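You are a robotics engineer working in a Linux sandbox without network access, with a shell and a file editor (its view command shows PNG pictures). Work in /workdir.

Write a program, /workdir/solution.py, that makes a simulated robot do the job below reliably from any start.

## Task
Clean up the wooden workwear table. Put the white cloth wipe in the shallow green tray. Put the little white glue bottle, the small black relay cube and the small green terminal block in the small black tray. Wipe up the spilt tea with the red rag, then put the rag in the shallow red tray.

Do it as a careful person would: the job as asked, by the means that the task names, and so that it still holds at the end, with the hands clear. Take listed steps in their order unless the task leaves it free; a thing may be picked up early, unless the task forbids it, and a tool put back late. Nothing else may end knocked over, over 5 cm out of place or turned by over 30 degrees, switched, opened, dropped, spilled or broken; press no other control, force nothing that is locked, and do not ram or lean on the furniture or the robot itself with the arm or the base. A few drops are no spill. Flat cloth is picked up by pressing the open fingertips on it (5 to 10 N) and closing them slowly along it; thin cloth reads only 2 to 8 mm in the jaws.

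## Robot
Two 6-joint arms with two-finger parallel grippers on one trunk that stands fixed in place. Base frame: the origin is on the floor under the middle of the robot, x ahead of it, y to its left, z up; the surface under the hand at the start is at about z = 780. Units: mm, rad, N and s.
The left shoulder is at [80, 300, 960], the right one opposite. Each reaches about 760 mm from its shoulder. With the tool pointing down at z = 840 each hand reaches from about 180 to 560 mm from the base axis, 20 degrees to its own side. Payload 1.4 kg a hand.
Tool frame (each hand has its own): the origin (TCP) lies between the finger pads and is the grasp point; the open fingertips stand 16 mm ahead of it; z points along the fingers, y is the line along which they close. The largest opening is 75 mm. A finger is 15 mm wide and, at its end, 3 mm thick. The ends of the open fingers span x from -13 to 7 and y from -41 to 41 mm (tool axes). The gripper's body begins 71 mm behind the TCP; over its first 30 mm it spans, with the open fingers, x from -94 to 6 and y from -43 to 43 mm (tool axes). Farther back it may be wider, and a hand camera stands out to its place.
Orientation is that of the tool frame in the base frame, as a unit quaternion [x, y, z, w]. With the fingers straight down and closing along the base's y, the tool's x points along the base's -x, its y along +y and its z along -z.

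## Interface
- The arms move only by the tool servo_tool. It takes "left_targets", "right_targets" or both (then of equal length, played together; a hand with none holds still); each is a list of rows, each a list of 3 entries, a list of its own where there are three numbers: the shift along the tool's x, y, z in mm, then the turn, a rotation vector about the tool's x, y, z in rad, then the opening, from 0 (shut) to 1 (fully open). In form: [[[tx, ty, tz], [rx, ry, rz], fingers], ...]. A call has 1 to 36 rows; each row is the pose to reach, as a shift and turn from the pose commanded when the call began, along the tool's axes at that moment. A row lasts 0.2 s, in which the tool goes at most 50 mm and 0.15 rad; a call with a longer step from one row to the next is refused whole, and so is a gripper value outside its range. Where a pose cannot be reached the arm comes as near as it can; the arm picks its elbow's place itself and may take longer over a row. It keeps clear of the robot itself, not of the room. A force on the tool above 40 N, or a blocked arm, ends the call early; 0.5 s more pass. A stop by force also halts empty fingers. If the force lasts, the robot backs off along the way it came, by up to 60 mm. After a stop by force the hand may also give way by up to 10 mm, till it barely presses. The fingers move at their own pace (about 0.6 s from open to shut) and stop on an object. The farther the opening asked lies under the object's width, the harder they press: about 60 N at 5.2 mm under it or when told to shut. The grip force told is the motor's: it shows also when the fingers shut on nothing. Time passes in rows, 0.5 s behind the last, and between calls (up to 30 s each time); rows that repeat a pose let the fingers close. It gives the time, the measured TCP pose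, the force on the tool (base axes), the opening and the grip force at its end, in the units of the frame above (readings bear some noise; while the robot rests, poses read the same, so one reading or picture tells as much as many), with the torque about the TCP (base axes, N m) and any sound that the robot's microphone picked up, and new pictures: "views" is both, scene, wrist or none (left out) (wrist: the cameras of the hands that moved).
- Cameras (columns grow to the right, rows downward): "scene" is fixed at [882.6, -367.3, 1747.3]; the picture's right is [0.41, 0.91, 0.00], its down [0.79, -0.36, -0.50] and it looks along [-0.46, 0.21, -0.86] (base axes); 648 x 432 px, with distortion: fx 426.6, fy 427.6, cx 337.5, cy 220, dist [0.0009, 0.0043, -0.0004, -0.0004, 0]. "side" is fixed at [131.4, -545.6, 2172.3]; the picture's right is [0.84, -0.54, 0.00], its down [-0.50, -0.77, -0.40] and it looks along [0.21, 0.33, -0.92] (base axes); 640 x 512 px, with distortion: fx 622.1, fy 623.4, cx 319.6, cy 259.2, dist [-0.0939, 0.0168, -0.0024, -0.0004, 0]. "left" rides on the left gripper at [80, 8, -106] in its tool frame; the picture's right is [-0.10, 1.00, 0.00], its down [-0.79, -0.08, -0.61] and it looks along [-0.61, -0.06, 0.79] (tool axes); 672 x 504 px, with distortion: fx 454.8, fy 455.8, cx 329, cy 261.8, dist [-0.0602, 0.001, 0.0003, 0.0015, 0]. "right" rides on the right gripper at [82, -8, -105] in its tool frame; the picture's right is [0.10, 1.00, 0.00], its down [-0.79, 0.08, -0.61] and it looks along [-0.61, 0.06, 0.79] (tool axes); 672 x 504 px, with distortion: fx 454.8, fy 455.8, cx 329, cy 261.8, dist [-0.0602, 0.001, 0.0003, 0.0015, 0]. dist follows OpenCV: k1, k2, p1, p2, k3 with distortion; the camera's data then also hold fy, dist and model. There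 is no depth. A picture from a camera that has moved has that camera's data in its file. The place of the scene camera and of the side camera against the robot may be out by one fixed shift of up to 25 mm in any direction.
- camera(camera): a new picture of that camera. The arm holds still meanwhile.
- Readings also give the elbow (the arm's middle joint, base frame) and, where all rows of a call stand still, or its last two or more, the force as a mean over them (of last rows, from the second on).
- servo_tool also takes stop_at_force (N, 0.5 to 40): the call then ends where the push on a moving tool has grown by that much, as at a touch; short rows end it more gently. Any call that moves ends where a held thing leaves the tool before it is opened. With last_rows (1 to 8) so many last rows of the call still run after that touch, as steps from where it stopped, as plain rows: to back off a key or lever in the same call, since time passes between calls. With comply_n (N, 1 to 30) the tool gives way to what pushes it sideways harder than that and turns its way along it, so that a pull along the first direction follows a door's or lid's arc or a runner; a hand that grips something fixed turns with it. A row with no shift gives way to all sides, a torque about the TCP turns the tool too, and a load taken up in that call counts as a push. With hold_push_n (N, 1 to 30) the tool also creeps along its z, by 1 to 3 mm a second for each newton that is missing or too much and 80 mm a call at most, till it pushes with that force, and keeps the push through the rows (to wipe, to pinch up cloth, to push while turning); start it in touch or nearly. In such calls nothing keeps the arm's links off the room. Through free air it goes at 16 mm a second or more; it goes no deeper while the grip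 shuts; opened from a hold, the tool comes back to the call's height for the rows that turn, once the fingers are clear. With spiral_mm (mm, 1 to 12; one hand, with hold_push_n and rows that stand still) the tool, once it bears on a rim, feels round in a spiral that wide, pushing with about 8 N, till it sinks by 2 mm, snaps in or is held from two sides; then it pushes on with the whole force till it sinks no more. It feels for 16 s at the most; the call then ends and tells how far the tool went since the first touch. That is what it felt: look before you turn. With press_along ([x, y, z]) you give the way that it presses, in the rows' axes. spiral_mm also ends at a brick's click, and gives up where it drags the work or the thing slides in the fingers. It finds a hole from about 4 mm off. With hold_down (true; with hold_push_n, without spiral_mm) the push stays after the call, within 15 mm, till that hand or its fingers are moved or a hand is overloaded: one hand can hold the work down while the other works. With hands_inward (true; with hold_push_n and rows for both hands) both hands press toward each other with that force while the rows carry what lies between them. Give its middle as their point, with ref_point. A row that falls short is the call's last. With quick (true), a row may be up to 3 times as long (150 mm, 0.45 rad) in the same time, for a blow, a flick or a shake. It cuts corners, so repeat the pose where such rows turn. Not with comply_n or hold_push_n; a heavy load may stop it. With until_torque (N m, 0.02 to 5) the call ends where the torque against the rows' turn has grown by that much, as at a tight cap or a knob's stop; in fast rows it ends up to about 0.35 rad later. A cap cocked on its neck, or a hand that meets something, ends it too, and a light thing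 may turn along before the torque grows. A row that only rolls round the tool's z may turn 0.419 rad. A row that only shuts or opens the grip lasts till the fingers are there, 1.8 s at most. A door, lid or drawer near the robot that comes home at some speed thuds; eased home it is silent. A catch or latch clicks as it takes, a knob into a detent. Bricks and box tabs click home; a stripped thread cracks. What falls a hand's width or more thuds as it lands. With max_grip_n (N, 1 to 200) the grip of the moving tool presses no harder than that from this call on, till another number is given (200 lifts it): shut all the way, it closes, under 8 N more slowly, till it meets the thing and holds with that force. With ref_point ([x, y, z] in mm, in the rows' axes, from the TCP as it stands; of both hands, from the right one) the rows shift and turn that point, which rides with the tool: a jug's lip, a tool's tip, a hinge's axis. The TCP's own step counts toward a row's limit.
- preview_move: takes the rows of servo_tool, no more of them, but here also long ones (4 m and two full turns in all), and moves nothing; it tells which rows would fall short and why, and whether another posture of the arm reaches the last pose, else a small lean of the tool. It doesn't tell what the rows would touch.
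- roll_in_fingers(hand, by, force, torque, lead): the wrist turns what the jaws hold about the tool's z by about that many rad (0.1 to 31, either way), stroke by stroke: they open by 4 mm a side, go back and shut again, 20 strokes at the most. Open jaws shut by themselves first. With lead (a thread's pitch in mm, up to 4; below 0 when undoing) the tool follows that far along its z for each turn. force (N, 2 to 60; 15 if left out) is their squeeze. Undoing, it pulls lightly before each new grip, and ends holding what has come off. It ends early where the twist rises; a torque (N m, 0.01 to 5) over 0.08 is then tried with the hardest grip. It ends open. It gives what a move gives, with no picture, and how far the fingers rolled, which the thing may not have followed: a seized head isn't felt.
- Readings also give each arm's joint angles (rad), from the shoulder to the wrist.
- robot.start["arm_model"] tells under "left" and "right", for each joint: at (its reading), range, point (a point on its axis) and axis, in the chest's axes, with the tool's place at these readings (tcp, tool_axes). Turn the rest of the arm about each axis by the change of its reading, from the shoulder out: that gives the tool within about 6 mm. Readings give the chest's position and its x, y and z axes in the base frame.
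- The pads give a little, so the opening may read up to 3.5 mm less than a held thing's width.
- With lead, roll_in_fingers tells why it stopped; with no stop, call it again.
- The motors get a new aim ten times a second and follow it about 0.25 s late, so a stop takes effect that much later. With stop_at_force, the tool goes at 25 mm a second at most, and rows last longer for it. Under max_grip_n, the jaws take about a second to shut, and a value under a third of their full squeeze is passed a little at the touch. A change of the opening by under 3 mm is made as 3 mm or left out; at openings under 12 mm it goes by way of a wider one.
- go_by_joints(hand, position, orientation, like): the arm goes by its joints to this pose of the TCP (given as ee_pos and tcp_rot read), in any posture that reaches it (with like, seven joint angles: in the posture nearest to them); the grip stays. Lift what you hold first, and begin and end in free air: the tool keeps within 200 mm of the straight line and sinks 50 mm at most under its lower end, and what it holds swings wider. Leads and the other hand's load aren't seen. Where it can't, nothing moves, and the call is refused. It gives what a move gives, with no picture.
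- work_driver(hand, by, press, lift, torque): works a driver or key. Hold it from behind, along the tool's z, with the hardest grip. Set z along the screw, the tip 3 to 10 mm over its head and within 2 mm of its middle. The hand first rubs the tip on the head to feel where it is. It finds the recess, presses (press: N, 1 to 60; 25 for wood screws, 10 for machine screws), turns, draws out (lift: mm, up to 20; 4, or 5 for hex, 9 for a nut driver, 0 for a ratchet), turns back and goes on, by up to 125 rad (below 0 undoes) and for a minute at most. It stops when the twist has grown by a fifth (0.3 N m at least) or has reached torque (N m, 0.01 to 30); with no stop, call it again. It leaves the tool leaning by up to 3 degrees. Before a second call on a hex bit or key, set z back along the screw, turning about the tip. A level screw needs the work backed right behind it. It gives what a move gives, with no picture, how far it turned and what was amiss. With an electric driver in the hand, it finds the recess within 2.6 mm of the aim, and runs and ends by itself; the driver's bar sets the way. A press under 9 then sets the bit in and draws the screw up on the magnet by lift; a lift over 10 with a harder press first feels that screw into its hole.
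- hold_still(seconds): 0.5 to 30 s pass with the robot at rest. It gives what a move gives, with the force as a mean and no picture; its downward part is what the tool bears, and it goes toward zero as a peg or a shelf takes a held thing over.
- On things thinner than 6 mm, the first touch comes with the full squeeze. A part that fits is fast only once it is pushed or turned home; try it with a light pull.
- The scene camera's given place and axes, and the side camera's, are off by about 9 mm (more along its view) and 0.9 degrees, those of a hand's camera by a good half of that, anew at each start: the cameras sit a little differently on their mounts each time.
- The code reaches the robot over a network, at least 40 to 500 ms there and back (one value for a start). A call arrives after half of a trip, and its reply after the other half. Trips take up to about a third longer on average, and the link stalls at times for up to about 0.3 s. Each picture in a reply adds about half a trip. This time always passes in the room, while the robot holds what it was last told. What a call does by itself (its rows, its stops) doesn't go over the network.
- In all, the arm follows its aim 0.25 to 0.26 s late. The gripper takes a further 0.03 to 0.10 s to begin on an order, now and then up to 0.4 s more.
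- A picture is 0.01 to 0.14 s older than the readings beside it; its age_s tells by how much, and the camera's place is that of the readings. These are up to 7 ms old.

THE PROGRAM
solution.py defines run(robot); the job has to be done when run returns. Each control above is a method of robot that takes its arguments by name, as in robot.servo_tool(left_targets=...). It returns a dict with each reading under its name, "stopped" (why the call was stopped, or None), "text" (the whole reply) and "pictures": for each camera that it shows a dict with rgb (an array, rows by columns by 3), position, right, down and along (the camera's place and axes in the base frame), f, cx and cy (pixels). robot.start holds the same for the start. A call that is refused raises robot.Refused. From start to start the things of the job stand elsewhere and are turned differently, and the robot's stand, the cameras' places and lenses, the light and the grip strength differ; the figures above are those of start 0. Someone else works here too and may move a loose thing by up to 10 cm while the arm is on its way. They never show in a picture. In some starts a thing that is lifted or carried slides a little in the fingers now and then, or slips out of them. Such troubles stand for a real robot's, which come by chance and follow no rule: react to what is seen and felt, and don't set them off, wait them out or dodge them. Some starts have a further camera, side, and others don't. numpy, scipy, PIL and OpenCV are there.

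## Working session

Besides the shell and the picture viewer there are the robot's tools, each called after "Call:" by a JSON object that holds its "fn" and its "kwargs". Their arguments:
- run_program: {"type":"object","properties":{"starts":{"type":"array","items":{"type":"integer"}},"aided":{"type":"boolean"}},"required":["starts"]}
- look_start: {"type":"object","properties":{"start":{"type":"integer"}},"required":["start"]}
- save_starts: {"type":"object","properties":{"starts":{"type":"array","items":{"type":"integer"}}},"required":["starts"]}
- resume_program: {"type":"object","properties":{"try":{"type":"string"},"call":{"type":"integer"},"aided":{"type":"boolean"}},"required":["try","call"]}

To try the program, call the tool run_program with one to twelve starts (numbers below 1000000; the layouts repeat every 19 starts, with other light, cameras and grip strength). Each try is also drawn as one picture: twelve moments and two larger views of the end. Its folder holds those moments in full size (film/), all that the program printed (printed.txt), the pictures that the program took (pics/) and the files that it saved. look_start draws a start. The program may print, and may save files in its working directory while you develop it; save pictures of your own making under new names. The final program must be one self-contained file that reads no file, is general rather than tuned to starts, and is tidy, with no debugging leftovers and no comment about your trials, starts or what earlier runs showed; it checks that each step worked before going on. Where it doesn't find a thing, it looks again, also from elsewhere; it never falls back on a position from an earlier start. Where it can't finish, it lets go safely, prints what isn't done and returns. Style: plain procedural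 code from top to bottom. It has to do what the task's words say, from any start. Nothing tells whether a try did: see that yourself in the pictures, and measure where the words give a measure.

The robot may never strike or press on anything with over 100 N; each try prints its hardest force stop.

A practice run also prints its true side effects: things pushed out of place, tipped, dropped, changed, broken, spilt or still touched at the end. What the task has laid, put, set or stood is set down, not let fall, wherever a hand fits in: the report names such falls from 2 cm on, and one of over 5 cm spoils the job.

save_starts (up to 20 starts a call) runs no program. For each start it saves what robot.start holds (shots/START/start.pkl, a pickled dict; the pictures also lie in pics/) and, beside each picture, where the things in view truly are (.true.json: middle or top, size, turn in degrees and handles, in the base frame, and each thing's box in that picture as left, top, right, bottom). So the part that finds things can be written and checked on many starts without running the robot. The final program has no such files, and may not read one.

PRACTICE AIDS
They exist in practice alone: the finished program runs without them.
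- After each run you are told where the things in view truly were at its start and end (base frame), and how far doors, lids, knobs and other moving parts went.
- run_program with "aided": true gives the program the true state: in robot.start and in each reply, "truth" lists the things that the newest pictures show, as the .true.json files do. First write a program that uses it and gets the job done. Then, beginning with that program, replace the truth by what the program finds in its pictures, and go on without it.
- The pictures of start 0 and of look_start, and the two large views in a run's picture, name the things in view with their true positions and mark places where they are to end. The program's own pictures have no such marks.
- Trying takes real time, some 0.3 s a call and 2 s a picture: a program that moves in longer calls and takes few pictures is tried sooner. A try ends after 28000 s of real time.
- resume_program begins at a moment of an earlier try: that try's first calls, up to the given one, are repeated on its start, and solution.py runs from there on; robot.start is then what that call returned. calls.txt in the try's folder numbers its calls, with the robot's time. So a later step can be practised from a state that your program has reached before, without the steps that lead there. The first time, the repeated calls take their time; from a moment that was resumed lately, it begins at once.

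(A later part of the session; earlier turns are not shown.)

```bash
cd /workdir/dev/src; cat a_head.py b_see.py
```

```text
"""Clean up the workwear table.

The right hand lays the wipe in the green tray and sets the glue bottle, the relay and the terminal block in the
black tray. The left hand mops up the tea with the rag and lays the rag in the red tray.

Lengths are in mm, angles in degrees, and all is in the base frame unless said otherwise. What the program knows
at any moment is kept in one record, w, which is handed to the functions.
"""
import itertools
from types import SimpleNamespace

import cv2
import numpy as np
from scipy.optimize import least_squares
from scipy.spatial.transform import Rotation

# ---------------------------------------------------------------- the robot and the things

TABLE = 780.0
UP = np.array([0.0, 0.0, 1.0])
FULL_GAP = 75.0
ARM_AXIS = {"left": np.array([60.0, 300.0, 960.0]), "right": np.array([60.0, -300.0, 960.0])}
SHOULDER, UPPER_ARM, FOREARM, WRIST_LINK = 20.0, 264.0, 252.3, 73.8
HAND_CAMERA = np.array([80.0, 0.0, -105.0])  # tool frame
WRIST = np.array([-43.0, 0.0, -167.0])  # where the last two axes cross, tool frame
# A finger's cross-sections from its tip to its root: tool z, least tool x, thickness.
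FINGER = np.array([[15, -8, 3], [6, -11, 4], [-5, -20, 8], [-17, -28, 12], [-30, -37, 16], [-43, -47, 20],
                   [-55, -58, 24]], float)

TRAYS = ("black tray", "green tray", "red tray")
PARTS = ("glue bottle", "relay", "terminal block")
HOME = {"wipe": "green tray", "rag": "red tray"}
COLOUR = {"black tray": "black", "green tray": "tray green", "red tray": "tray red", "glue bottle": "white",
          "relay": "glossy black", "terminal block": "green", "wipe": "white", "rag": "red", "tea": "brown"}
# What has to be found first, for it or its shadow has much the same colour.
RIVALS = {"glue bottle": ("green tray", "wipe"), "relay": TRAYS + ("wipe", "glue bottle"),
          "terminal block": ("green tray",), "rag": ("red tray",), "tea": TRAYS}
WOOD = np.array([140.0, 110.0, 83.0])  # pictures are balanced so that the table has this colour
TRAY_FLOOR, TRAY_WALL = 4.0, 4.0
GRIP = {"glue bottle": 20, "relay": 30, "terminal block": 30}  # N
PINCH_GAP = 60.0
LET_GO = 10.0  # how far the fingers open to release a part
TRIES = 8
HANGING = TABLE + 225  # with the hand at this height a cloth hangs clear of the trays
CELL = 2.0
MAP = np.dstack(np.meshgrid(np.arange(180, 900, CELL), np.arange(-760, 760, CELL), indexing="ij"))


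def ring(length, width, corner, z, x=0.0):
    """Points round a level rectangle with rounded corners."""
    a = np.radians(np.add.outer([0, 90, 180, 270], [1, 23, 45, 67, 89])).ravel()
    return np.c_[x + np.sign(np.cos(a)) * (length / 2 - corner) + corner * np.cos(a),
                 np.sign(np.sin(a)) * (width / 2 - corner) + corner * np.sin(a), np.full(a.size, z)]


def slab(length, width, corner, bottom, top, x=0.0):
    return np.vstack([ring(length, width, corner, z, x) for z in (bottom, top)])


def turned(*profile):
    """A convex body of revolution, given as (diameter, height) pairs."""
    return np.vstack([ring(d, d, d / 2, z) for d, z in profile])


# Each rigid thing is a list of convex pieces, the main body first, with the middle of its foot at the origin.
# The lowest 2 mm of each are rounded off and never show.
SHAPE = {
    "black tray": [slab(139.5, 99.5, 9, 0, 40)],
    "green tray": [slab(188.5, 128.5, 9, 0, 22)],
    "red tray": [slab(188.5, 128.5, 9, 0, 22)],
    "glue bottle": [turned((28, 0), (28, 57), (14, 66)), turned((14, 66), (14, 75)), turned((7, 75), (3, 95))],
    "relay": [slab(28, 22, 1.5, 0, 26)],
    "terminal block": [slab(48, 22, 1.5, 0, 12.5), slab(45, 9, 4.5, 12.5, 18)],
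}
# The ways in which a part can lie, as turns about x and y from the way it normally stands.
RESTS = {"glue bottle": [(0, 0), (0, 90)], "relay": [(0, 0), (90, 0), (0, 90)],
         "terminal block": [(0, 0), (90, 0), (0, 90)]}


# ---------------------------------------------------------------- geometry

def unit(v):
    return v / np.linalg.norm(v, axis=-1, keepdims=True)


def wrap(angle, period=360.0):
    return (angle + period / 2) % period - period / 2


def spin(yaw):
    c, s = np.cos(np.radians(yaw)), np.sin(np.radians(yaw))
    return np.array([[c, -s, 0.0], [s, c, 0.0], [0.0, 0.0, 1.0]])


def rotation(vector):
    return Rotation.from_rotvec(vector, degrees=True).as_matrix()


def altered(record, **changes):
    return SimpleNamespace(**{**vars(record), **changes})


def on_table(w, points):
    cells = ((points[..., :2] - MAP[0, 0]) / CELL).round()
    within = cells.clip(0, np.array(w.table.shape) - 1).astype(int)
    return (cells == within).all(axis=-1) & w.table[within[..., 0], within[..., 1]]


def azimuth(hand, point):
    offset = np.asarray(point)[..., :2] - ARM_AXIS[hand][:2]
    return np.degrees(np.arctan2(offset[..., 1], offset[..., 0]))


def make_thing(name, place, yaw=0.0, rest=(0, 0)):
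    """A rigid thing whose main body stands with the middle of its foot at place."""
    lying = Rotation.from_euler("xy", rest, degrees=True).as_matrix()
    pieces = [piece @ lying.T for piece in SHAPE[name]]
    low, high = pieces[0].min(axis=0), pieces[0].max(axis=0)
    foot = np.r_[(low[:2] + high[:2]) / 2, low[2]]
    return SimpleNamespace(name=name, place=np.array(place, float), yaw=yaw, rest=rest, size=high - low,
                           pieces=[np.maximum(piece - foot, (-np.inf, -np.inf, 2.0)) for piece in pieces])


def heap_in(tray, name):
    """The room that a cloth takes up in a tray."""
    return altered(tray, name=name, pieces=[slab(*tray.size[:2] - 20, 9, 0, 45)])


def pieces_of(thing):
    return [piece @ spin(thing.yaw).T + thing.place for piece in thing.pieces]


def overhang(tray, points):
    """How far points lie outside a tray's outline, seen from above; negative inside."""
    local = (np.asarray(points) - tray.place) @ spin(tray.yaw)
    return (abs(local[..., :2]) - tray.size[:2] / 2).max(axis=-1)


def box_points(xs, ys, zs):
    return np.array(list(itertools.product(xs, ys, zs)), float)


def hand_pieces(hand, gap):
    """The hand as convex pieces in the tool frame: two fingers, body, camera and wrist."""
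    fingers = [np.vstack([box_points((7, (7 + x) / 2, x), (s * gap / 2, s * (gap / 2 + thick)), (z,))
                          for z, x, thick in FINGER]) for s in (-1, 1)]
    rack = gap / 2 + 48
    body = np.vstack([box_points(np.linspace(-94, 7, 7), np.linspace(-rack, rack, 9), (-63,)),
                      box_points(np.linspace(-85, -20, 4), (-gap / 2 - 24, -gap / 2, gap / 2, gap / 2 + 24), (-55,)),
                      box_points(np.linspace(-94, 7, 4), (-43, 0, 43), (-101,))])
    side = 8 if hand == "left" else -8
    camera = np.vstack([box_points((68, 84, 100), side + np.array([-16, 0, 16]), (-96, -126)),
                        box_points((20, 35, 50), (-8, 8), (-122,))])
    wrist = box_points((-88, -43, 2), (-45, 0, 45), (-110, -170, -225, -280))
    return fingers + [body, camera, wrist]


def reading(w, hand):
    return np.array(w.reply[hand + "_ee_pos"], float), Rotation.from_quat(w.reply[hand + "_tcp_rot"]).as_matrix()


def gap_of(w, hand):
    return w.reply[hand + "_finger_gap"]


def droop(w, hand, point):
    """The turn by which the true hand differs from its reading; it swings round with the arm."""
    return rotation(spin(azimuth(hand, point)) @ w.droop[hand])


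def hand_pose(w, hand):
    point, axes = reading(w, hand)
    return point - w.sag[hand] * UP, droop(w, hand, point) @ axes


def tcp(w, hand):
    return hand_pose(w, hand)[0]


# ---------------------------------------------------------------- pictures

def to_pixels(view, points):
    """Where points of the room show in a picture."""
    local = (np.asarray(points, float) - view.place) @ view.axes
    flat = local[:, :2] / np.maximum(local[:, 2:], 5.0)
    r2 = np.minimum((flat ** 2).sum(axis=1, keepdims=True), 1.5)
    return flat * (1 + view.dist[0] * r2 + view.dist[1] * r2 ** 2) * view.lens.diagonal()[:2] + view.lens[:2, 2]


def undistort(view, pixels):
    return cv2.undistortPoints(np.array(pixels, float).reshape(-1, 1, 2), view.lens, view.dist)[:, 0]


def to_level(view, pixels, z):
    """Where the rays of these pixels meet the level z; rays that don't fall end far away."""
    rays = np.c_[undistort(view, pixels), np.ones(len(pixels))] @ view.axes.T
    return view.place + rays * (z - view.place[2]) / np.minimum(rays[:, 2:], -1e-3)


def silhouette(view, pieces):
    mask = np.zeros(view.rgb.shape[:2], np.uint8)
    for piece in pieces:
        if ((piece - view.place) @ view.axes[:, 2]).max() > 5:
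            corners = np.clip(to_pixels(view, piece), -5000, 5000).round().astype(np.int32)
            cv2.fillConvexPoly(mask, cv2.convexHull(corners), 1)
    return mask > 0


def morph(mask, operation, radius):
    disc = cv2.getStructuringElement(cv2.MORPH_ELLIPSE, (2 * int(radius) + 1,) * 2)
    return cv2.morphologyEx(mask.astype(np.uint8), operation, disc) > 0


def grow(mask, radius):
    return cv2.distanceTransform((~mask).astype(np.uint8), cv2.DIST_L2, 5) < int(radius) + 0.5


def blobs(mask, least):
    """The connected regions of a mask with at least so many pixels, the largest first."""
    _, labels, stats, _ = cv2.connectedComponentsWithStats(mask.astype(np.uint8))
    areas = stats[1:, cv2.CC_STAT_AREA]
    return [labels == k + 1 for k in np.argsort(-areas)[:15] if areas[k] >= least]


def pixels_of(mask):
    return np.argwhere(mask)[:, ::-1].astype(float)


def sort_colours(w, camera, rgb):
    """Balance a picture on the table's wood and give a mask for each colour of the job."""
    rgb = cv2.GaussianBlur(rgb.astype(np.float32), (0, 0), 0.7) + 4
    r, g, b = np.moveaxis(rgb, 2, 0)
    woodlike = (g > 0.6 * r) & (g < 0.9 * r) & (b > 0.55 * g) & (b < 0.93 * g) & (r > 60)
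    wood = np.median(rgb[woodlike], axis=0) if woodlike.sum() > 2000 else WOOD
    cast = w.cast.setdefault(camera, wood / WOOD * WOOD[1] / wood[1])
    rgb = rgb / cast * WOOD[1] / wood[1]
    red, blue, light = np.log(rgb[..., 0] / rgb[..., 1]), np.log(rgb[..., 2] / rgb[..., 1]), rgb.max(axis=2)
    warm = red - blue
    grey = (red > -0.08) & (abs(warm) < 0.2)
    dark = (light < 48) & (red > -0.3) & (red < 0.6)
    shade = np.log(rgb[..., 0])
    return {
        "wood": (red > 0.05) & (red < 0.5) & (warm > 0.2) & (light > 55),
        "white": grey & (light > 105),
        "pale": (grey & (light > 70)) | ((red > -0.08) & (abs(warm) < 0.3) & (light > 70) & (light < 135)),
        "black": dark | (grey & (light < 105)),
        "glossy black": dark | grey,
        "green": (red < -0.15) & (blue < 0.05) & (light > 25),
        "tray green": (red < -0.15) & (blue < 0.42 * red - 0.2) & (light > 25),
        "red": (red > 0.52) & (blue > -0.4) & (light > 45),
        "tray red": grow((red > 1.08) & (light > 40), 2) & (red > 0.6),
        "print or brass": (grey & (light > 95)) | ((red > 0.15) & (blue < -0.55) & (light > 50)),
        "folds": abs(cv2.GaussianBlur(shade, (0, 0), 0.7) - cv2.GaussianBlur(shade, (0, 0), 2.4)) > 0.04,
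        "brown": (red > 0.25) & (red < 0.6) & (blue < -0.43) & (light > 60),
    }


def find_fingertips(w, hand, view):
    """Tell from the open fingertips in its picture how far a hand's camera sits from where it is said to."""
    gap, (point, axes) = gap_of(w, hand), hand_pose(w, hand)
    tips = np.array([[7, -gap / 2 - 1.35, 14], [7, gap / 2 + 1.35, 14]]) @ axes.T + point
    dark = np.any(blobs(morph(view.masks["black"], cv2.MORPH_OPEN, 1), 5000) or [view.masks["black"]], axis=0)
    seen = []
    for u, v in to_pixels(view, tips).astype(int):
        corner = np.array([u - 60, v - 70])
        near = pixels_of(dark[v - 70:v + 70, u - 60:u + 60]) + corner
        top = near[near[:, 1] < near[:, 1].min(initial=1e9) + 5]
        if len(top) == 0 or top[0, 1] == corner[1] or np.ptp(top[:, 0]) > 16:
            return
        seen.append((top[:, 0].mean(), top[0, 1] - 0.5))
    fit = least_squares(lambda shift: (to_pixels(view, tips - axes @ shift) - seen).ravel(), np.zeros(3))
    if np.linalg.norm(fit.x) < 18 and abs(fit.fun).max() < 4:
        w.mount[hand].append(fit.x)


def make_view(w, camera, picture):
    """A picture with its colour masks, its corrected place, and a mask of what the robot itself hides."""
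    view = SimpleNamespace(
        camera=camera, rgb=picture["rgb"], masks=sort_colours(w, camera, picture["rgb"]),
        sightings={}, taken={}, place=np.array(picture["position"], float),
        axes=np.column_stack([picture["right"], picture["down"], picture["along"]]),
        lens=np.array([[picture["f"], 0, picture["cx"]], [0, picture.get("fy", picture["f"]), picture["cy"]],
                       [0, 0, 1]], float),
        dist=np.array(picture.get("dist", np.zeros(5)), float))
    if camera in ARM_AXIS:
        view.pivot, axes = hand_pose(w, camera)
        turn = droop(w, camera, view.pivot)
        view.place, view.axes = view.pivot + turn @ (view.place - view.pivot), turn @ view.axes
        if gap_of(w, camera) > FULL_GAP - 3:
            find_fingertips(w, camera, view)
        view.place = view.place + axes @ np.median(w.mount[camera] or [np.zeros(3)], axis=0)
        view.slack = np.array([0.1, 0.1, 4, 2, 2, 0.01])
    else:
        shift, turn = w.correction[camera]
        view.pivot = view.place = view.place + shift
        view.axes = turn @ view.axes
        view.slack = np.array([0.01, 0.01, 10, 0.01, 0.01, 0.01])
    view.hidden = np.zeros(view.rgb.shape[:2], bool)
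    for hand in ARM_AXIS:
        point, axes = hand_pose(w, hand)
        pieces = [piece @ axes.T + point for piece in hand_pieces(hand, gap_of(w, hand))]
        if hand == camera:
            view.hidden |= grow(silhouette(view, pieces[:3]), 8 if w.mount[hand] else 30)
        else:
            elbow = box_points(*[(c - 45, c + 45) for c in w.reply[hand + "_elbow"]])
            forearm = np.vstack([elbow, pieces[4][3::4]])
            view.hidden |= grow(silhouette(view, pieces + [forearm]), 4)
    return view


def picture_of(w, camera):
    return w.robot.camera(camera=camera)["pictures"][camera]


def look(w, camera):
    return make_view(w, camera, picture_of(w, camera))


# ---------------------------------------------------------------- finding rigid things

def edge_points(view, region, usable):
    """Points on the outer edge of a region, moved to where the colour changes fastest, without distortion."""
    contours, _ = cv2.findContours(region.astype(np.uint8), cv2.RETR_EXTERNAL, cv2.CHAIN_APPROX_NONE)
    pixels = np.vstack([np.zeros((0, 1, 2), int), *contours])[:, 0]
    pixels = pixels[usable[pixels[:, 1], pixels[:, 0]]]
    if len(pixels) < 12:
        return None
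    u, v = pixels[::len(pixels) // 200 + 1].T
    soft = cv2.GaussianBlur(region.astype(np.float32), (0, 0), 1.5)
    outward = -unit(np.stack([g[v, u] for g in np.gradient(soft)[::-1]], axis=1) + 1e-9)
    steps = np.arange(-2.25, 3.3, 0.5)
    probes = np.c_[u, v][:, None] + outward[:, None] * steps[:, None]
    colours = cv2.remap(view.rgb.astype(np.float32) ** 2, probes.astype(np.float32), None, cv2.INTER_LINEAR)
    change = (np.diff(colours, axis=1).astype(float) ** 2).sum(axis=2) ** 2 + 1e-9
    return undistort(view, np.c_[u, v] + outward * (change @ (steps[1:] - 0.25) / change.sum(axis=1))[:, None])


def nudged(view, nudge):
    """The view with its camera shifted and turned about its pivot."""
    turn = rotation(nudge[3:])
    return altered(view, place=view.pivot + turn @ (view.place - view.pivot) + nudge[:3], axes=turn @ view.axes)


def edge_misfit(view, thing, edge):
    """Pixels by which edge points lie outside a thing's outline."""
    misfit = np.full(len(edge), np.inf)
    for piece in pieces_of(thing):
        local = (piece - view.place) @ view.axes
        flat = local[:, :2] / np.maximum(local[:, 2:], 5.0)
        hull = flat[cv2.convexHull(flat.astype(np.float32), returnPoints=False)[:, 0]]
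        normals = unit((np.roll(hull, -1, axis=0) - hull)[:, ::-1] * (1, -1) + 1e-12)
        misfit = np.minimum(misfit, (edge @ normals.T - (hull * normals).sum(axis=1)).max(axis=1))
    return misfit * view.lens[0, 0]


def adjust(sightings, things, scales, freedom=60.0):
    """Fit things (x, y, yaw, within their freedom) and cameras (within their slack) to (view, name, edge points).

    Edge points that miss by more than a scale, in pixels, count ever less. Gives the fitted things by name, the
    nudge for each camera and the misfits of the edge points.
    """
    views = {view.camera: view for view, _, _ in sightings}
    slack = np.concatenate([view.slack for view in views.values()] + [np.full(3 * len(things), freedom)])

    def unpack(x):
        nudges, moves = np.split(x * slack, [6 * len(views)])
        fitted = {t.name: altered(t, place=t.place + (dx, dy, 0), yaw=t.yaw + turn)
                  for t, (dx, dy, turn) in zip(things, moves.reshape(-1, 3))}
        return fitted, dict(zip(views, nudges.reshape(-1, 6)))

    def misfits(x):
        fitted, nudges = unpack(x)
        return np.concatenate([edge_misfit(nudged(view, nudges[view.camera]), fitted[name], edge)
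                               for view, name, edge in sightings])

    x = np.zeros(len(slack))
    for scale in scales:
        miss = misfits(x)
        slopes = np.array([misfits(x + 1e-3 * step) - miss for step in np.eye(len(x))]) * 1e3
        weighted = slopes * 0.15 / (1 + (miss / scale) ** 2) / scale ** 2
        x -= np.linalg.solve(weighted @ slopes.T + np.eye(len(x)), weighted @ miss + x)
    return *unpack(x), misfits(x)


def blind_spots(w, view, name):
    """The part of a picture in which a thing can't be told from the robot or from another of its colour."""
    mask = view.hidden.copy()
    mask[:3] = mask[-3:] = mask[:, :3] = mask[:, -3:] = True
    for rival in RIVALS.get(name, ()):
        mask |= view.taken.get(rival, False)
        if rival in w.done:
            mask |= grow(silhouette(view, pieces_of(w.things[rival])), 4)
    return mask


def best_guess(view, name, middle, known, edge, fine):
    """Of all the ways in which a thing may lie near middle, the one that explains the edge points best."""
    guesses = [(known, -0.15)] if known else []
    for rest in RESTS.get(name, [(0, 0)]):
        yaws = range(0, 180, 30) if name != "glue bottle" else range(0, 360, 45) if any(rest) else [0]
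        guesses += [(make_thing(name, middle, yaw, rest), 0.25 * any(rest)) for yaw in yaws]
    tries = []
    for guess, doubt in guesses:
        fitted, _, miss = adjust([(view, name, edge)], [guess], fine * np.array([12, 8, 5, 3, 2, 2]))
        tries.append((np.log1p((miss / fine) ** 2).mean() + doubt, fitted[name]))
    return min(tries, key=lambda t: t[0])[1]


def match_region(view, name, region, blind, middle, known, again=False):
    """Fit a tray or a part near middle to a region of its colour; None if the two don't agree.

    When measuring a known thing again, the fit starts from its pose alone and keeps what the picture doesn't tell.
    """
    beside_wood = grow(morph(view.masks["wood"], cv2.MORPH_OPEN, 1), 3)
    usable = ~grow(blind, 2) & (beside_wood if name in TRAYS and not again else True)
    edge = edge_points(view, region, usable)
    if edge is None:
        return None
    fine = max(0.7, 0.6 * view.lens[0, 0] / np.linalg.norm(middle - view.place))
    if again:
        guess, scales, freedom = known, [16, 12, 8, 5, 3, 2, 2, 1, 1, 1], 8.0
    else:
        guess, scales, freedom = best_guess(view, name, middle, known, edge, fine), [2, 2, 1, 1, 1, 1], 60.0
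    fitted, nudges, miss = adjust([(view, name, edge)], [guess], fine * np.array(scales), freedom)
    thing, nudge = fitted[name], nudges[view.camera]
    shape = silhouette(nudged(view, nudge), pieces_of(thing))
    corners = to_pixels(nudged(view, nudge), np.vstack(pieces_of(thing))).astype(np.float32)
    core = morph(shape, cv2.MORPH_ERODE, 1)
    matched = shape & ~core & usable & grow(region, 2 * fine + 1) & grow(~region & ~shape, 2 * fine + 1)
    shown = matched.sum() / cv2.arcLength(cv2.convexHull(corners), True) / 0.9
    solid = 1 - (core & view.masks["wood"] & ~blind).sum() / max((core & ~blind).sum(), 1)
    inside = (region & grow(shape, 2 * fine)).sum() / region.sum()
    on_wood = middle[2] > TABLE or (matched & beside_wood).sum() > 0.15 * matched.sum()
    if on_wood and shown > (0.4 if name in PARTS else 0.07 if again else 0.25) and solid > 0.65 and inside > 0.75:
        return SimpleNamespace(thing=thing, nudge=nudge, edge=edge[abs(miss) < 3 * fine], area=grow(shape, 2 * fine),
                               score=shown * solid * inside)
    return None


def cleaned(mask):
    return morph(morph(mask, cv2.MORPH_OPEN, 1), cv2.MORPH_CLOSE, 1)


def sight_rigid(w, view, name):
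    """Find a tray or a part on the table by its colour and outline; None if it doesn't show well enough."""
    blind = blind_spots(w, view, name)
    sightings = []
    for region in blobs(cleaned(view.masks[COLOUR[name]] & ~blind), 25):
        known = w.things.get(name)
        if known and (region & silhouette(view, pieces_of(known))).sum() > 0.4 * region.sum():
            middle = np.r_[known.place[:2], TABLE]
        else:
            known, height = None, SHAPE[name][0][:, 2].max()
            middle = np.r_[to_level(view, [pixels_of(region).mean(axis=0)], TABLE + height / 2)[0, :2], TABLE]
        if not on_table(w, middle):
            continue
        expected = silhouette(view, pieces_of(make_thing(name, middle))).sum()
        black = (region & view.masks["black"]).sum() / region.sum()
        if not 0.15 < region.sum() / max(expected, 1) < 2.5 or (name == "relay" and black < 0.12):
            continue
        found = match_region(view, name, region, blind, middle, known and altered(known, place=middle))
        trays = [w.things[tray] for tray in TRAYS if tray in w.things and name in PARTS]
        if found and all(overhang(tray, found.thing.place) > 5 for tray in trays):
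            sightings.append(found)
    return max(sightings, key=lambda s: s.score, default=None)


def beyond_table(w, view):
    """The part of a picture whose rays miss the table."""
    rows, columns = view.rgb.shape[:2]
    pixels = np.dstack(np.meshgrid(np.arange(2, columns, 4), np.arange(2, rows, 4)))
    missed = ~on_table(w, to_level(view, pixels.reshape(-1, 2), TABLE)).reshape(pixels.shape[:2])
    return cv2.resize(missed.astype(np.uint8), (columns, rows), interpolation=cv2.INTER_NEAREST) > 0


def mouth_of(view, tray, inset):
    """The part of a picture that shows the inside of a tray."""
    return silhouette(view, [ring(*tray.size[:2] - 2 * inset, 5, tray.size[2]) @ spin(tray.yaw).T + tray.place])


def sight_again(w, view, thing):
    """Measure a rigid thing close to where it is believed to be; also gives the share of that place in its colour."""
    shape = silhouette(view, pieces_of(thing))
    blind = view.hidden | ~grow(shape, 25 * view.lens[0, 0] / np.linalg.norm(thing.place - view.place))
    blind[:3] = blind[-3:] = blind[:, :3] = blind[:, -3:] = True
    if thing.place[2] == TABLE:
        for other in [w.things[name] for name in RIVALS.get(thing.name, ()) if name in w.things and name in SHAPE]:
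            blind |= grow(silhouette(view, pieces_of(other)), 6)
        blind |= grow(beyond_table(w, view), 4)
    else:
        tray = w.things["black tray"]
        wall = silhouette(view, [pieces_of(tray)[0]]) & ~mouth_of(view, tray, 0)
        blind |= grow(wall, 5) | grow(beyond_table(w, view), 4) & ~mouth_of(view, tray, 0)
    mask = cleaned(view.masks["pale" if thing.name == "glue bottle" else COLOUR[thing.name]] & ~blind)
    share = (mask & shape).sum() / max((shape & ~blind).sum(), 1)
    regions = [region for region in blobs(mask, 25) if (region & shape).any()]
    found = match_region(view, thing.name, regions[0], blind, thing.place, thing, again=True) if regions else None
    return found, share


# ---------------------------------------------------------------- finding cloth and tea

def map_area(cells):
    return cells.sum() * CELL ** 2


def from_above(view, mask, z):
    """A mask of a picture laid onto the map's grid, as if all that it shows lay at the level z."""
    points = np.c_[MAP.reshape(-1, 2), np.full(MAP[..., 0].size, z)]
    pixels = to_pixels(view, points).reshape(MAP.shape).astype(np.float32)
    return cv2.remap(mask.astype(np.uint8), pixels, None, cv2.INTER_NEAREST) > 0


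def sight_flat(w, view, name):
    """Find a cloth or the tea in a picture as a patch on the table; None if it doesn't show."""
    blind = blind_spots(w, view, name)
    mask = view.masks[COLOUR[name]] & ~blind
    thinnest, least = {"wipe": (36, 3500), "rag": (30, 6000), "tea": (20, 900)}[name]
    top = morph(from_above(view, mask, TABLE + 2) & w.table, cv2.MORPH_CLOSE, 7 if name == "tea" else 3)
    wood, seen = from_above(view, view.masks["wood"], TABLE + 2), from_above(view, ~blind, TABLE + 2)
    for patch in blobs(morph(top, cv2.MORPH_OPEN, thinnest / 2 / CELL), least / CELL ** 2):
        around = grow(patch, 8) & ~grow(patch, 4)
        if (around & wood).sum() < 0.4 * (around & seen).sum():
            continue
        points = MAP[patch]
        _, (length, width), yaw = cv2.minAreaRect(points.astype(np.float32))
        thing = SimpleNamespace(name=name, place=np.r_[points.mean(axis=0), TABLE], patch=patch,
                                yaw=yaw + 90 * (width > length), size=np.r_[sorted((length, width))[::-1], 5.0])
        area = np.zeros(mask.shape, np.uint8)
        contours, _ = cv2.findContours(grow(patch, 3).astype(np.uint8), cv2.RETR_EXTERNAL, cv2.CHAIN_APPROX_NONE)
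        rim = MAP[contours[0][:, 0, 1], contours[0][:, 0, 0]]
        cv2.fillPoly(area, [to_pixels(view, np.c_[rim, np.full(len(rim), TABLE + 2)]).round().astype(np.int32)], 1)
        return SimpleNamespace(thing=thing, area=area > 0, score=(around & seen).sum() / around.sum())
    return None


def sight(w, view, name):
    """Find a thing in a picture, after those that it could be mistaken for."""
    if name not in view.sightings:
        for rival in RIVALS.get(name, ()):
            if rival not in w.done:
                sight(w, view, rival)
        found = view.sightings[name] = (sight_rigid if name in SHAPE else sight_flat)(w, view, name)
        if found:
            view.taken[name] = found.area
        elif name in TRAYS and name in w.things:
            view.taken[name] = grow(silhouette(view, pieces_of(w.things[name])), 4)
    return view.sightings[name]


def calibrate(w, pictures):
    """Correct the fixed cameras' places and the hands' droop so that all pictures agree on where the trays are."""
    views = [make_view(w, camera, picture) for camera, picture in pictures.items()]
    sightings, things = [], []
    for name in TRAYS:
        seen = [(view, sight(w, view, name)) for view in views if sight(w, view, name)]
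        if seen:
            things.append(max((found for _, found in seen), key=lambda found: found.score).thing)
            sightings += [(view, name, found.edge) for view, found in seen
                          if np.linalg.norm(found.thing.place - things[-1].place) < 90]
    if not sightings:
        return set()
    for view in views:
        view.slack = np.array([2, 2, 3, 3, 3, 2.5] if view.camera in ARM_AXIS else [15, 15, 18, 0.8, 0.8, 0.8])
    things, nudges, _ = adjust(sightings, things, [60, 40, 20, 10, 5, 3, 2, 1, 1, 1, 1, 1])
    for camera, nudge in nudges.items():
        if camera in ARM_AXIS:
            w.droop[camera] = w.droop[camera] + nudge[3:] @ spin(azimuth(camera, reading(w, camera)[0]))
        else:
            shift, turn = w.correction[camera]
            w.correction[camera] = shift + nudge[:3], rotation(nudge[3:]) @ turn
    w.things.update(things)
    return set(nudges)


def outline_table(w, view):
    """Strike from the map what a fixed camera shows to lie beyond the table's edges."""
    wood = blobs(morph(from_above(view, view.masks["wood"], TABLE), cv2.MORPH_OPEN, 4), 10000)
    if wood:
        corners = cv2.boxPoints(cv2.minAreaRect(pixels_of(np.any(wood, axis=0)).astype(np.float32)))
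        top = cv2.fillConvexPoly(np.zeros(w.table.shape, np.uint8), corners.round().astype(np.int32), 1)
        w.table &= grow(top > 0, 4) | ~from_above(view, np.ones(view.rgb.shape[:2], bool), TABLE)
```

```bash
cd /workdir/dev/src; cat c_move.py
```

```text
# ---------------------------------------------------------------- reach and clearance

def attitude(heading, pitch=0.0, side=0.0):
    """Tool axes with the fingers down and the camera behind; pitch swings the fingertips toward the heading."""
    angles = np.stack(np.broadcast_arrays(heading, -np.asarray(pitch), side), axis=-1)
    return Rotation.from_euler("ZYX", angles, degrees=True).as_matrix() * (-1, 1, -1)


def combinations(*values):
    return np.array(list(itertools.product(*values)), float).T


def spare_reach(w, hand, points, axes):
    """By how much poses stay within the arm's limits: mm of stretch or degrees of a joint, whichever is least."""
    axes = droop(w, hand, points.reshape(-1, 3).mean(axis=0)).T @ axes
    wrist = points + axes @ WRIST - ARM_AXIS[hand]
    outward = unit(wrist * (1, 1, 0))
    lean = np.arctan2((axes[..., 2] * outward).sum(axis=-1), -axes[..., 2, 2])
    ahead = np.linalg.norm(wrist[..., :2], axis=-1) - SHOULDER - WRIST_LINK * np.sin(lean)
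    above = wrist[..., 2] + WRIST_LINK * np.cos(lean)
    stretch = np.hypot(ahead, above)
    forearm = np.arctan2(above, ahead) - np.arccos(
        np.clip((stretch ** 2 + FOREARM ** 2 - UPPER_ARM ** 2) / (2 * stretch * FOREARM), -1, 1))
    across = outward * np.cos(lean)[..., None] + UP * np.sin(lean)[..., None]
    roll = np.arccos(np.clip(-(axes[..., 0] * across).sum(axis=-1), -1, 1))
    return np.min([502 - stretch, stretch - 125, 8 - np.degrees(forearm - lean), 113 - np.degrees(roll)], axis=0)


def lean_to_reach(w, hand, points, axes):
    """The same poses, each leaned outward by as little as brings it within reach."""
    leans = np.arange(0.0, 50.0)
    hinges = np.cross(unit((points - ARM_AXIS[hand]) * (1, 1, 0)), UP)
    turns = rotation((hinges[:, None] * leans[:, None]).reshape(-1, 3)).reshape(len(points), -1, 3, 3)
    leaned = turns @ axes[:, None]
    spare = spare_reach(w, hand, points[:, None], leaned)
    return leaned[np.arange(len(points)), (np.minimum(spare, 0) - 0.1 * leans).argmax(axis=1)]


def obstacles(w, skip=()):
    """What a hand must keep clear of, as upright boxes: (middle, yaw, half sizes, top)."""
    boxes = [(np.array([60.0, 0.0]), 0.0, np.array([120.0, 450.0]), 878.0)]  # the shelf that bears the arms
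    boxes += [(axis[:2], 0.0, np.array([55.0, 55.0]), 1050.0) for axis in ARM_AXIS.values()]
    boxes += w.bumps
    for name, thing in w.things.items():
        if name in skip or "pieces" not in vars(thing):
            continue
        spans = [(piece.min(axis=0), piece.max(axis=0)) for piece in thing.pieces]
        if name in TRAYS:
            low, high = spans[0]
            wall = TRAY_WALL * np.eye(3)
            spans = [(low, np.where(wall[k], low + wall[k], high)) for k in (0, 1)]
            spans += [(np.where(wall[k], high - wall[k], low), high) for k in (0, 1)]
        for low, high in spans:
            middle = thing.place + spin(thing.yaw) @ (low + high) / 2
            boxes.append((middle[:2], thing.yaw, (high - low)[:2] / 2, thing.place[2] + high[2]))
    return boxes


def clearance(w, hand, points, axes, gap, skip=(), load=None):
    """For each pose, the least distance of the hand and its load from obstacles, and of its body from the table."""
    pieces = hand_pieces(hand, gap)
    shell = np.vstack(pieces[2:] + pieces[:2] + ([load.points] if load else []))
    x, y, z = np.einsum("nij,kj->ink", axes, shell).astype(np.float32) + points.T[..., None].astype(np.float32)
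    least = z[:, :sum(map(len, pieces[2:]))].min(axis=1) - TABLE
    for middle, yaw, half, top in obstacles(w, skip):
        c, s = map(float, spin(yaw)[:2, 0])
        dx, dy = x - float(middle[0]), y - float(middle[1])
        out = np.array([abs(c * dx + s * dy) - float(half[0]), abs(c * dy - s * dx) - float(half[1]), z - float(top)])
        distance = np.sqrt((np.maximum(out, 0) ** 2).sum(axis=0)) + np.minimum(out.max(axis=0), 0)
        least = np.minimum(least, distance.min(axis=1))
    return least


def merit(w, hand, points, axes, gap, enough, skip=(), load=None):
    """How good poses are: clearance up to enough, less a charge for being near or past the limits of reach."""
    spare = spare_reach(w, hand, points, axes)
    score = np.where(spare < 0, 3 * spare - 30, 0.25 * np.minimum(spare, 12) - 3)
    near = spare > min(0, spare.max() - 5)
    score[~near] -= 100
    for part in np.array_split(np.flatnonzero(near), near.sum() // 500 + 1):
        score[part] += np.minimum(clearance(w, hand, points[part], axes[part], gap, skip, load), enough)
    return score


# ---------------------------------------------------------------- moving

def leg(w, hand, start, goal):
    """Closely spaced poses within reach from one pose to another, swinging round the arm's axis."""
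    ends = []
    for point, axes in (start, goal):
        heading = azimuth(hand, point)
        angles = Rotation.from_matrix(spin(-heading) @ axes * (-1, 1, -1)).as_euler("ZYX", degrees=True)
        ends.append(np.r_[heading, np.linalg.norm((point - ARM_AXIS[hand])[:2]), point[2], angles])
    count = 2 + int(max(np.linalg.norm(goal[0] - start[0]) / 4, abs(ends[1] - ends[0])[[0, 3, 4, 5]].sum() / 1.5))
    heading, radius, z, roll, pitch, side = np.linspace(*ends, count).T
    points = np.c_[ARM_AXIS[hand][:2] + radius[:, None] * np.c_[np.cos(np.radians(heading)),
                                                                np.sin(np.radians(heading))], z]
    return points, lean_to_reach(w, hand, points, attitude(heading + roll, -pitch, side))


def send(w, hand, rows, **options):
    """One call of the servo. Raises RuntimeError if it is refused or stopped, or if the load is lost."""
    try:
        w.reply = w.robot.servo_tool(**{hand + "_targets": rows}, **options)
    except w.robot.Refused as refusal:
        raise RuntimeError(f"a move was refused ({refusal})")
    load = w.load[hand]
    if load and gap_of(w, hand) < load.least_gap:
        w.load[hand] = None
        raise RuntimeError("it slipped out of the fingers")
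    if w.reply["stopped"]:
        raise RuntimeError(f"the hand was stopped ({w.reply['stopped']})")


def follow(w, hand, points, axes, step=30.0, **options):
    """Take the hand through closely spaced poses. Rows count from where it is, which takes up the joints' give."""
    picks = [0]
    for k in range(1, len(points) - 1):
        turn = Rotation.from_matrix(axes[picks[-1]].T @ axes[k + 1]).magnitude()
        if turn > 0.1 or np.linalg.norm(points[k + 1] - points[picks[-1]]) > step:
            picks.append(k)
    picks = picks[1:] + [len(points) - 1]
    for chunk in np.array_split(picks, len(picks) // 28 + 1):
        here, read = tcp(w, hand), reading(w, hand)[1]
        rows = [np.r_[(points[k] - here) @ read,
                      Rotation.from_matrix(read.T @ droop(w, hand, points[k]).T @ axes[k]).as_rotvec()]
                for k in chunk]
        first = int(max(np.linalg.norm(rows[0][:3]) / 45, np.linalg.norm(rows[0][3:]) / 0.14)) + 1
        rows = [rows[0] * k / first for k in range(1, first)] + rows
        send(w, hand, [[row[:3].tolist(), row[3:].tolist(), w.opening[hand]] for row in rows], **options)


def go(w, hand, point, axes, step=30.0):
    """Go directly to a pose nearby."""
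    follow(w, hand, *leg(w, hand, hand_pose(w, hand), (np.array(point, float), axes)), step)


def settle(w, hand, point, axes, within, step=30.0):
    """Go to a pose and make up for what the joints' friction leaves; gives the miss, in which height counts half."""
    for tries_left in range(4, -1, -1):
        miss = np.linalg.norm((tcp(w, hand) - point) * (1, 1, 0.5))
        if miss <= within or not tries_left:
            return miss
        go(w, hand, point, axes, step)


def rise(w, hand, z, step):
    point, axes = hand_pose(w, hand)
    for _ in range(3):
        if tcp(w, hand)[2] < z - 15:
            go(w, hand, (*point[:2], z), axes, step)


def travel(w, hand, point, axes):
    """Go to a pose anywhere: up as far as is needed to pass over everything, across, and down."""
    start, goal = hand_pose(w, hand), (np.array(point, float), axes)
    load, routes = w.load[hand], []
    for z in np.arange(min(start[0][2], goal[0][2]), 1041.0, 15.0).tolist() or [1040.0]:
        over = [(np.r_[p[:2], max(p[2], z)], a) for p, a in (start, goal)]
        points, turns = leg(w, hand, *over)
        room = clearance(w, hand, points, turns, max(gap_of(w, hand), FULL_GAP * w.opening[hand]),
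                         [load.name] if load else [], load).min()
        routes.append((min(room, 28) - 0.02 * z, over))
        if room > 28:
            break
    corners = [start, *max(routes, key=lambda route: route[0])[1], goal]
    legs = [leg(w, hand, a, b) for a, b in zip(corners, corners[1:])]
    follow(w, hand, *(np.concatenate(part) for part in zip(*legs)))


def set_fingers(w, hand, gap, rows=1, **options):
    """Open or shut the fingers where the hand stands, evenly over so many rows."""
    openings = np.linspace(gap_of(w, hand), gap, rows + 1)[1:].clip(0, FULL_GAP) / FULL_GAP
    w.opening[hand] = float(openings[-1])
    if gap > 0:
        w.load[hand] = None
    send(w, hand, [[[0, 0, 0], [0, 0, 0], float(o)] for o in (*openings, openings[-1])], **options)


def touch_down(w, hand, point, axes):
    """Lower the hand till it no longer follows, about at point.

    Gives how far above point it came to rest, and how far the command has gone beyond that. The joints are so soft
    that a step against something firm adds only a few newtons.
    """
    go(w, hand, point + 10 * UP, axes, step=8)
    stalls = 0
    for steps in range(1, 13):
        before, axes = hand_pose(w, hand)
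        go(w, hand, before - 7 * UP, axes, step=4)
        above = tcp(w, hand)[2] - point[2]
        stalls = stalls + 1 if before[2] - tcp(w, hand)[2] < 2.5 else 0
        if stalls >= (1 if above < 2 else 2 if above < 8 else 3) or above < -10:
            break
    return above, above - 10 + 7 * steps


def park(w, hand):
    """Bring an empty hand up and to its own side, where it hides nothing."""
    heading = 35.0 * np.sign(ARM_AXIS[hand][1])
    point = ARM_AXIS[hand] + spin(heading) @ (240.0, 0.0, 45.0)
    if np.linalg.norm(tcp(w, hand) - point) > 30:
        travel(w, hand, point, attitude(heading))


# ---------------------------------------------------------------- looking for things

def note(w, thing):
    """Enter a thing's pose; what lies in the black tray goes where the tray goes."""
    old = w.things.get(thing.name)
    if old and thing.name == "black tray":
        turn = wrap(thing.yaw - old.yaw, 180)
        for part in [w.things[name] for name in PARTS if name in w.things and w.things[name].place[2] > TABLE]:
            part.place, part.yaw = thing.place + spin(turn) @ (part.place - old.place), part.yaw + turn
    w.things[thing.name] = thing


def survey(w, names, pictures=None, doubt=15.0):
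    """Look with the fixed cameras and give the names seen.

    A rigid thing's entry changes only if it shows farther from it than doubt, or more still where it shows poorly.
    """
    seen = set()
    for camera in w.correction:
        if seen >= set(names):
            break
        view = make_view(w, camera, pictures[camera]) if pictures else look(w, camera)
        for name in [n for n in names if n not in seen]:
            found, entry = sight(w, view, name), w.things.get(name)
            if not found or found.score < (0.33 if name in SHAPE else 0.6):
                continue
            seen.add(name)
            if not entry or name not in SHAPE or np.linalg.norm(found.thing.place - entry.place) > doubt / found.score:
                note(w, found.thing)
    return seen


def look_at(w, hand, spot, distance):
    """Take a picture with a hand's camera that shows a spot from this far, and beside the load if there is one."""
    load = w.load[hand]
    roll, pitch = combinations(range(-90, 91, 15), range(0, 50, 5))
    axes = attitude(azimuth(hand, spot) + roll, pitch)
    points = spot - axes @ (HAND_CAMERA + distance * unit(np.array([-0.49, 0.45 if load else 0.0, 1.0])))
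    score = merit(w, hand, points, axes, FULL_GAP, 35, [load.name] if load else [], load)
    best = np.argmax(score - 0.05 * abs(roll) - 0.1 * pitch)
    if not load:
        w.opening[hand] = 1.0
    travel(w, hand, points[best], axes[best])
    return look(w, hand)


def places_to_look(w, hand, name):
    """Where a thing was last seen; then where each fixed camera sees it, with the hand away; then the whole table."""
    if name in w.things:
        yield w.things[name].place
    park(w, hand)
    for camera in w.correction:
        found = sight(w, look(w, camera), name)
        if found:
            yield found.thing.place
    side = np.sign(ARM_AXIS[hand][1])
    for x, y in ((340, 480), (500, 480), (660, 450), (660, 200), (500, 200), (340, 200), (420, -30), (600, -30)):
        yield np.array([x, side * y, TABLE])


def locate(w, hand, name):
    """Find a thing and measure it with a hand's camera; None if it is nowhere to be seen."""
    distance = {"rag": 400, "wipe": 350, "glue bottle": 330}.get(name, 340 if name in TRAYS else 290)
    for spot in places_to_look(w, hand, name):
        for _ in range(3):
            found = sight(w, look_at(w, hand, spot, distance), name)
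            if not found:
                break
            if np.linalg.norm(found.thing.place - spot) < 45 and found.score > (0.3 if name in TRAYS else 0.5):
                note(w, found.thing)
                return found.thing
            spot = found.thing.place
    return None


def find(w, hand, name):
    """Find a thing with the fixed cameras, the hand being out of their way, or else with the hand's camera."""
    park(w, hand)
    return w.things[name] if survey(w, [name], doubt=0) else locate(w, hand, name)
```

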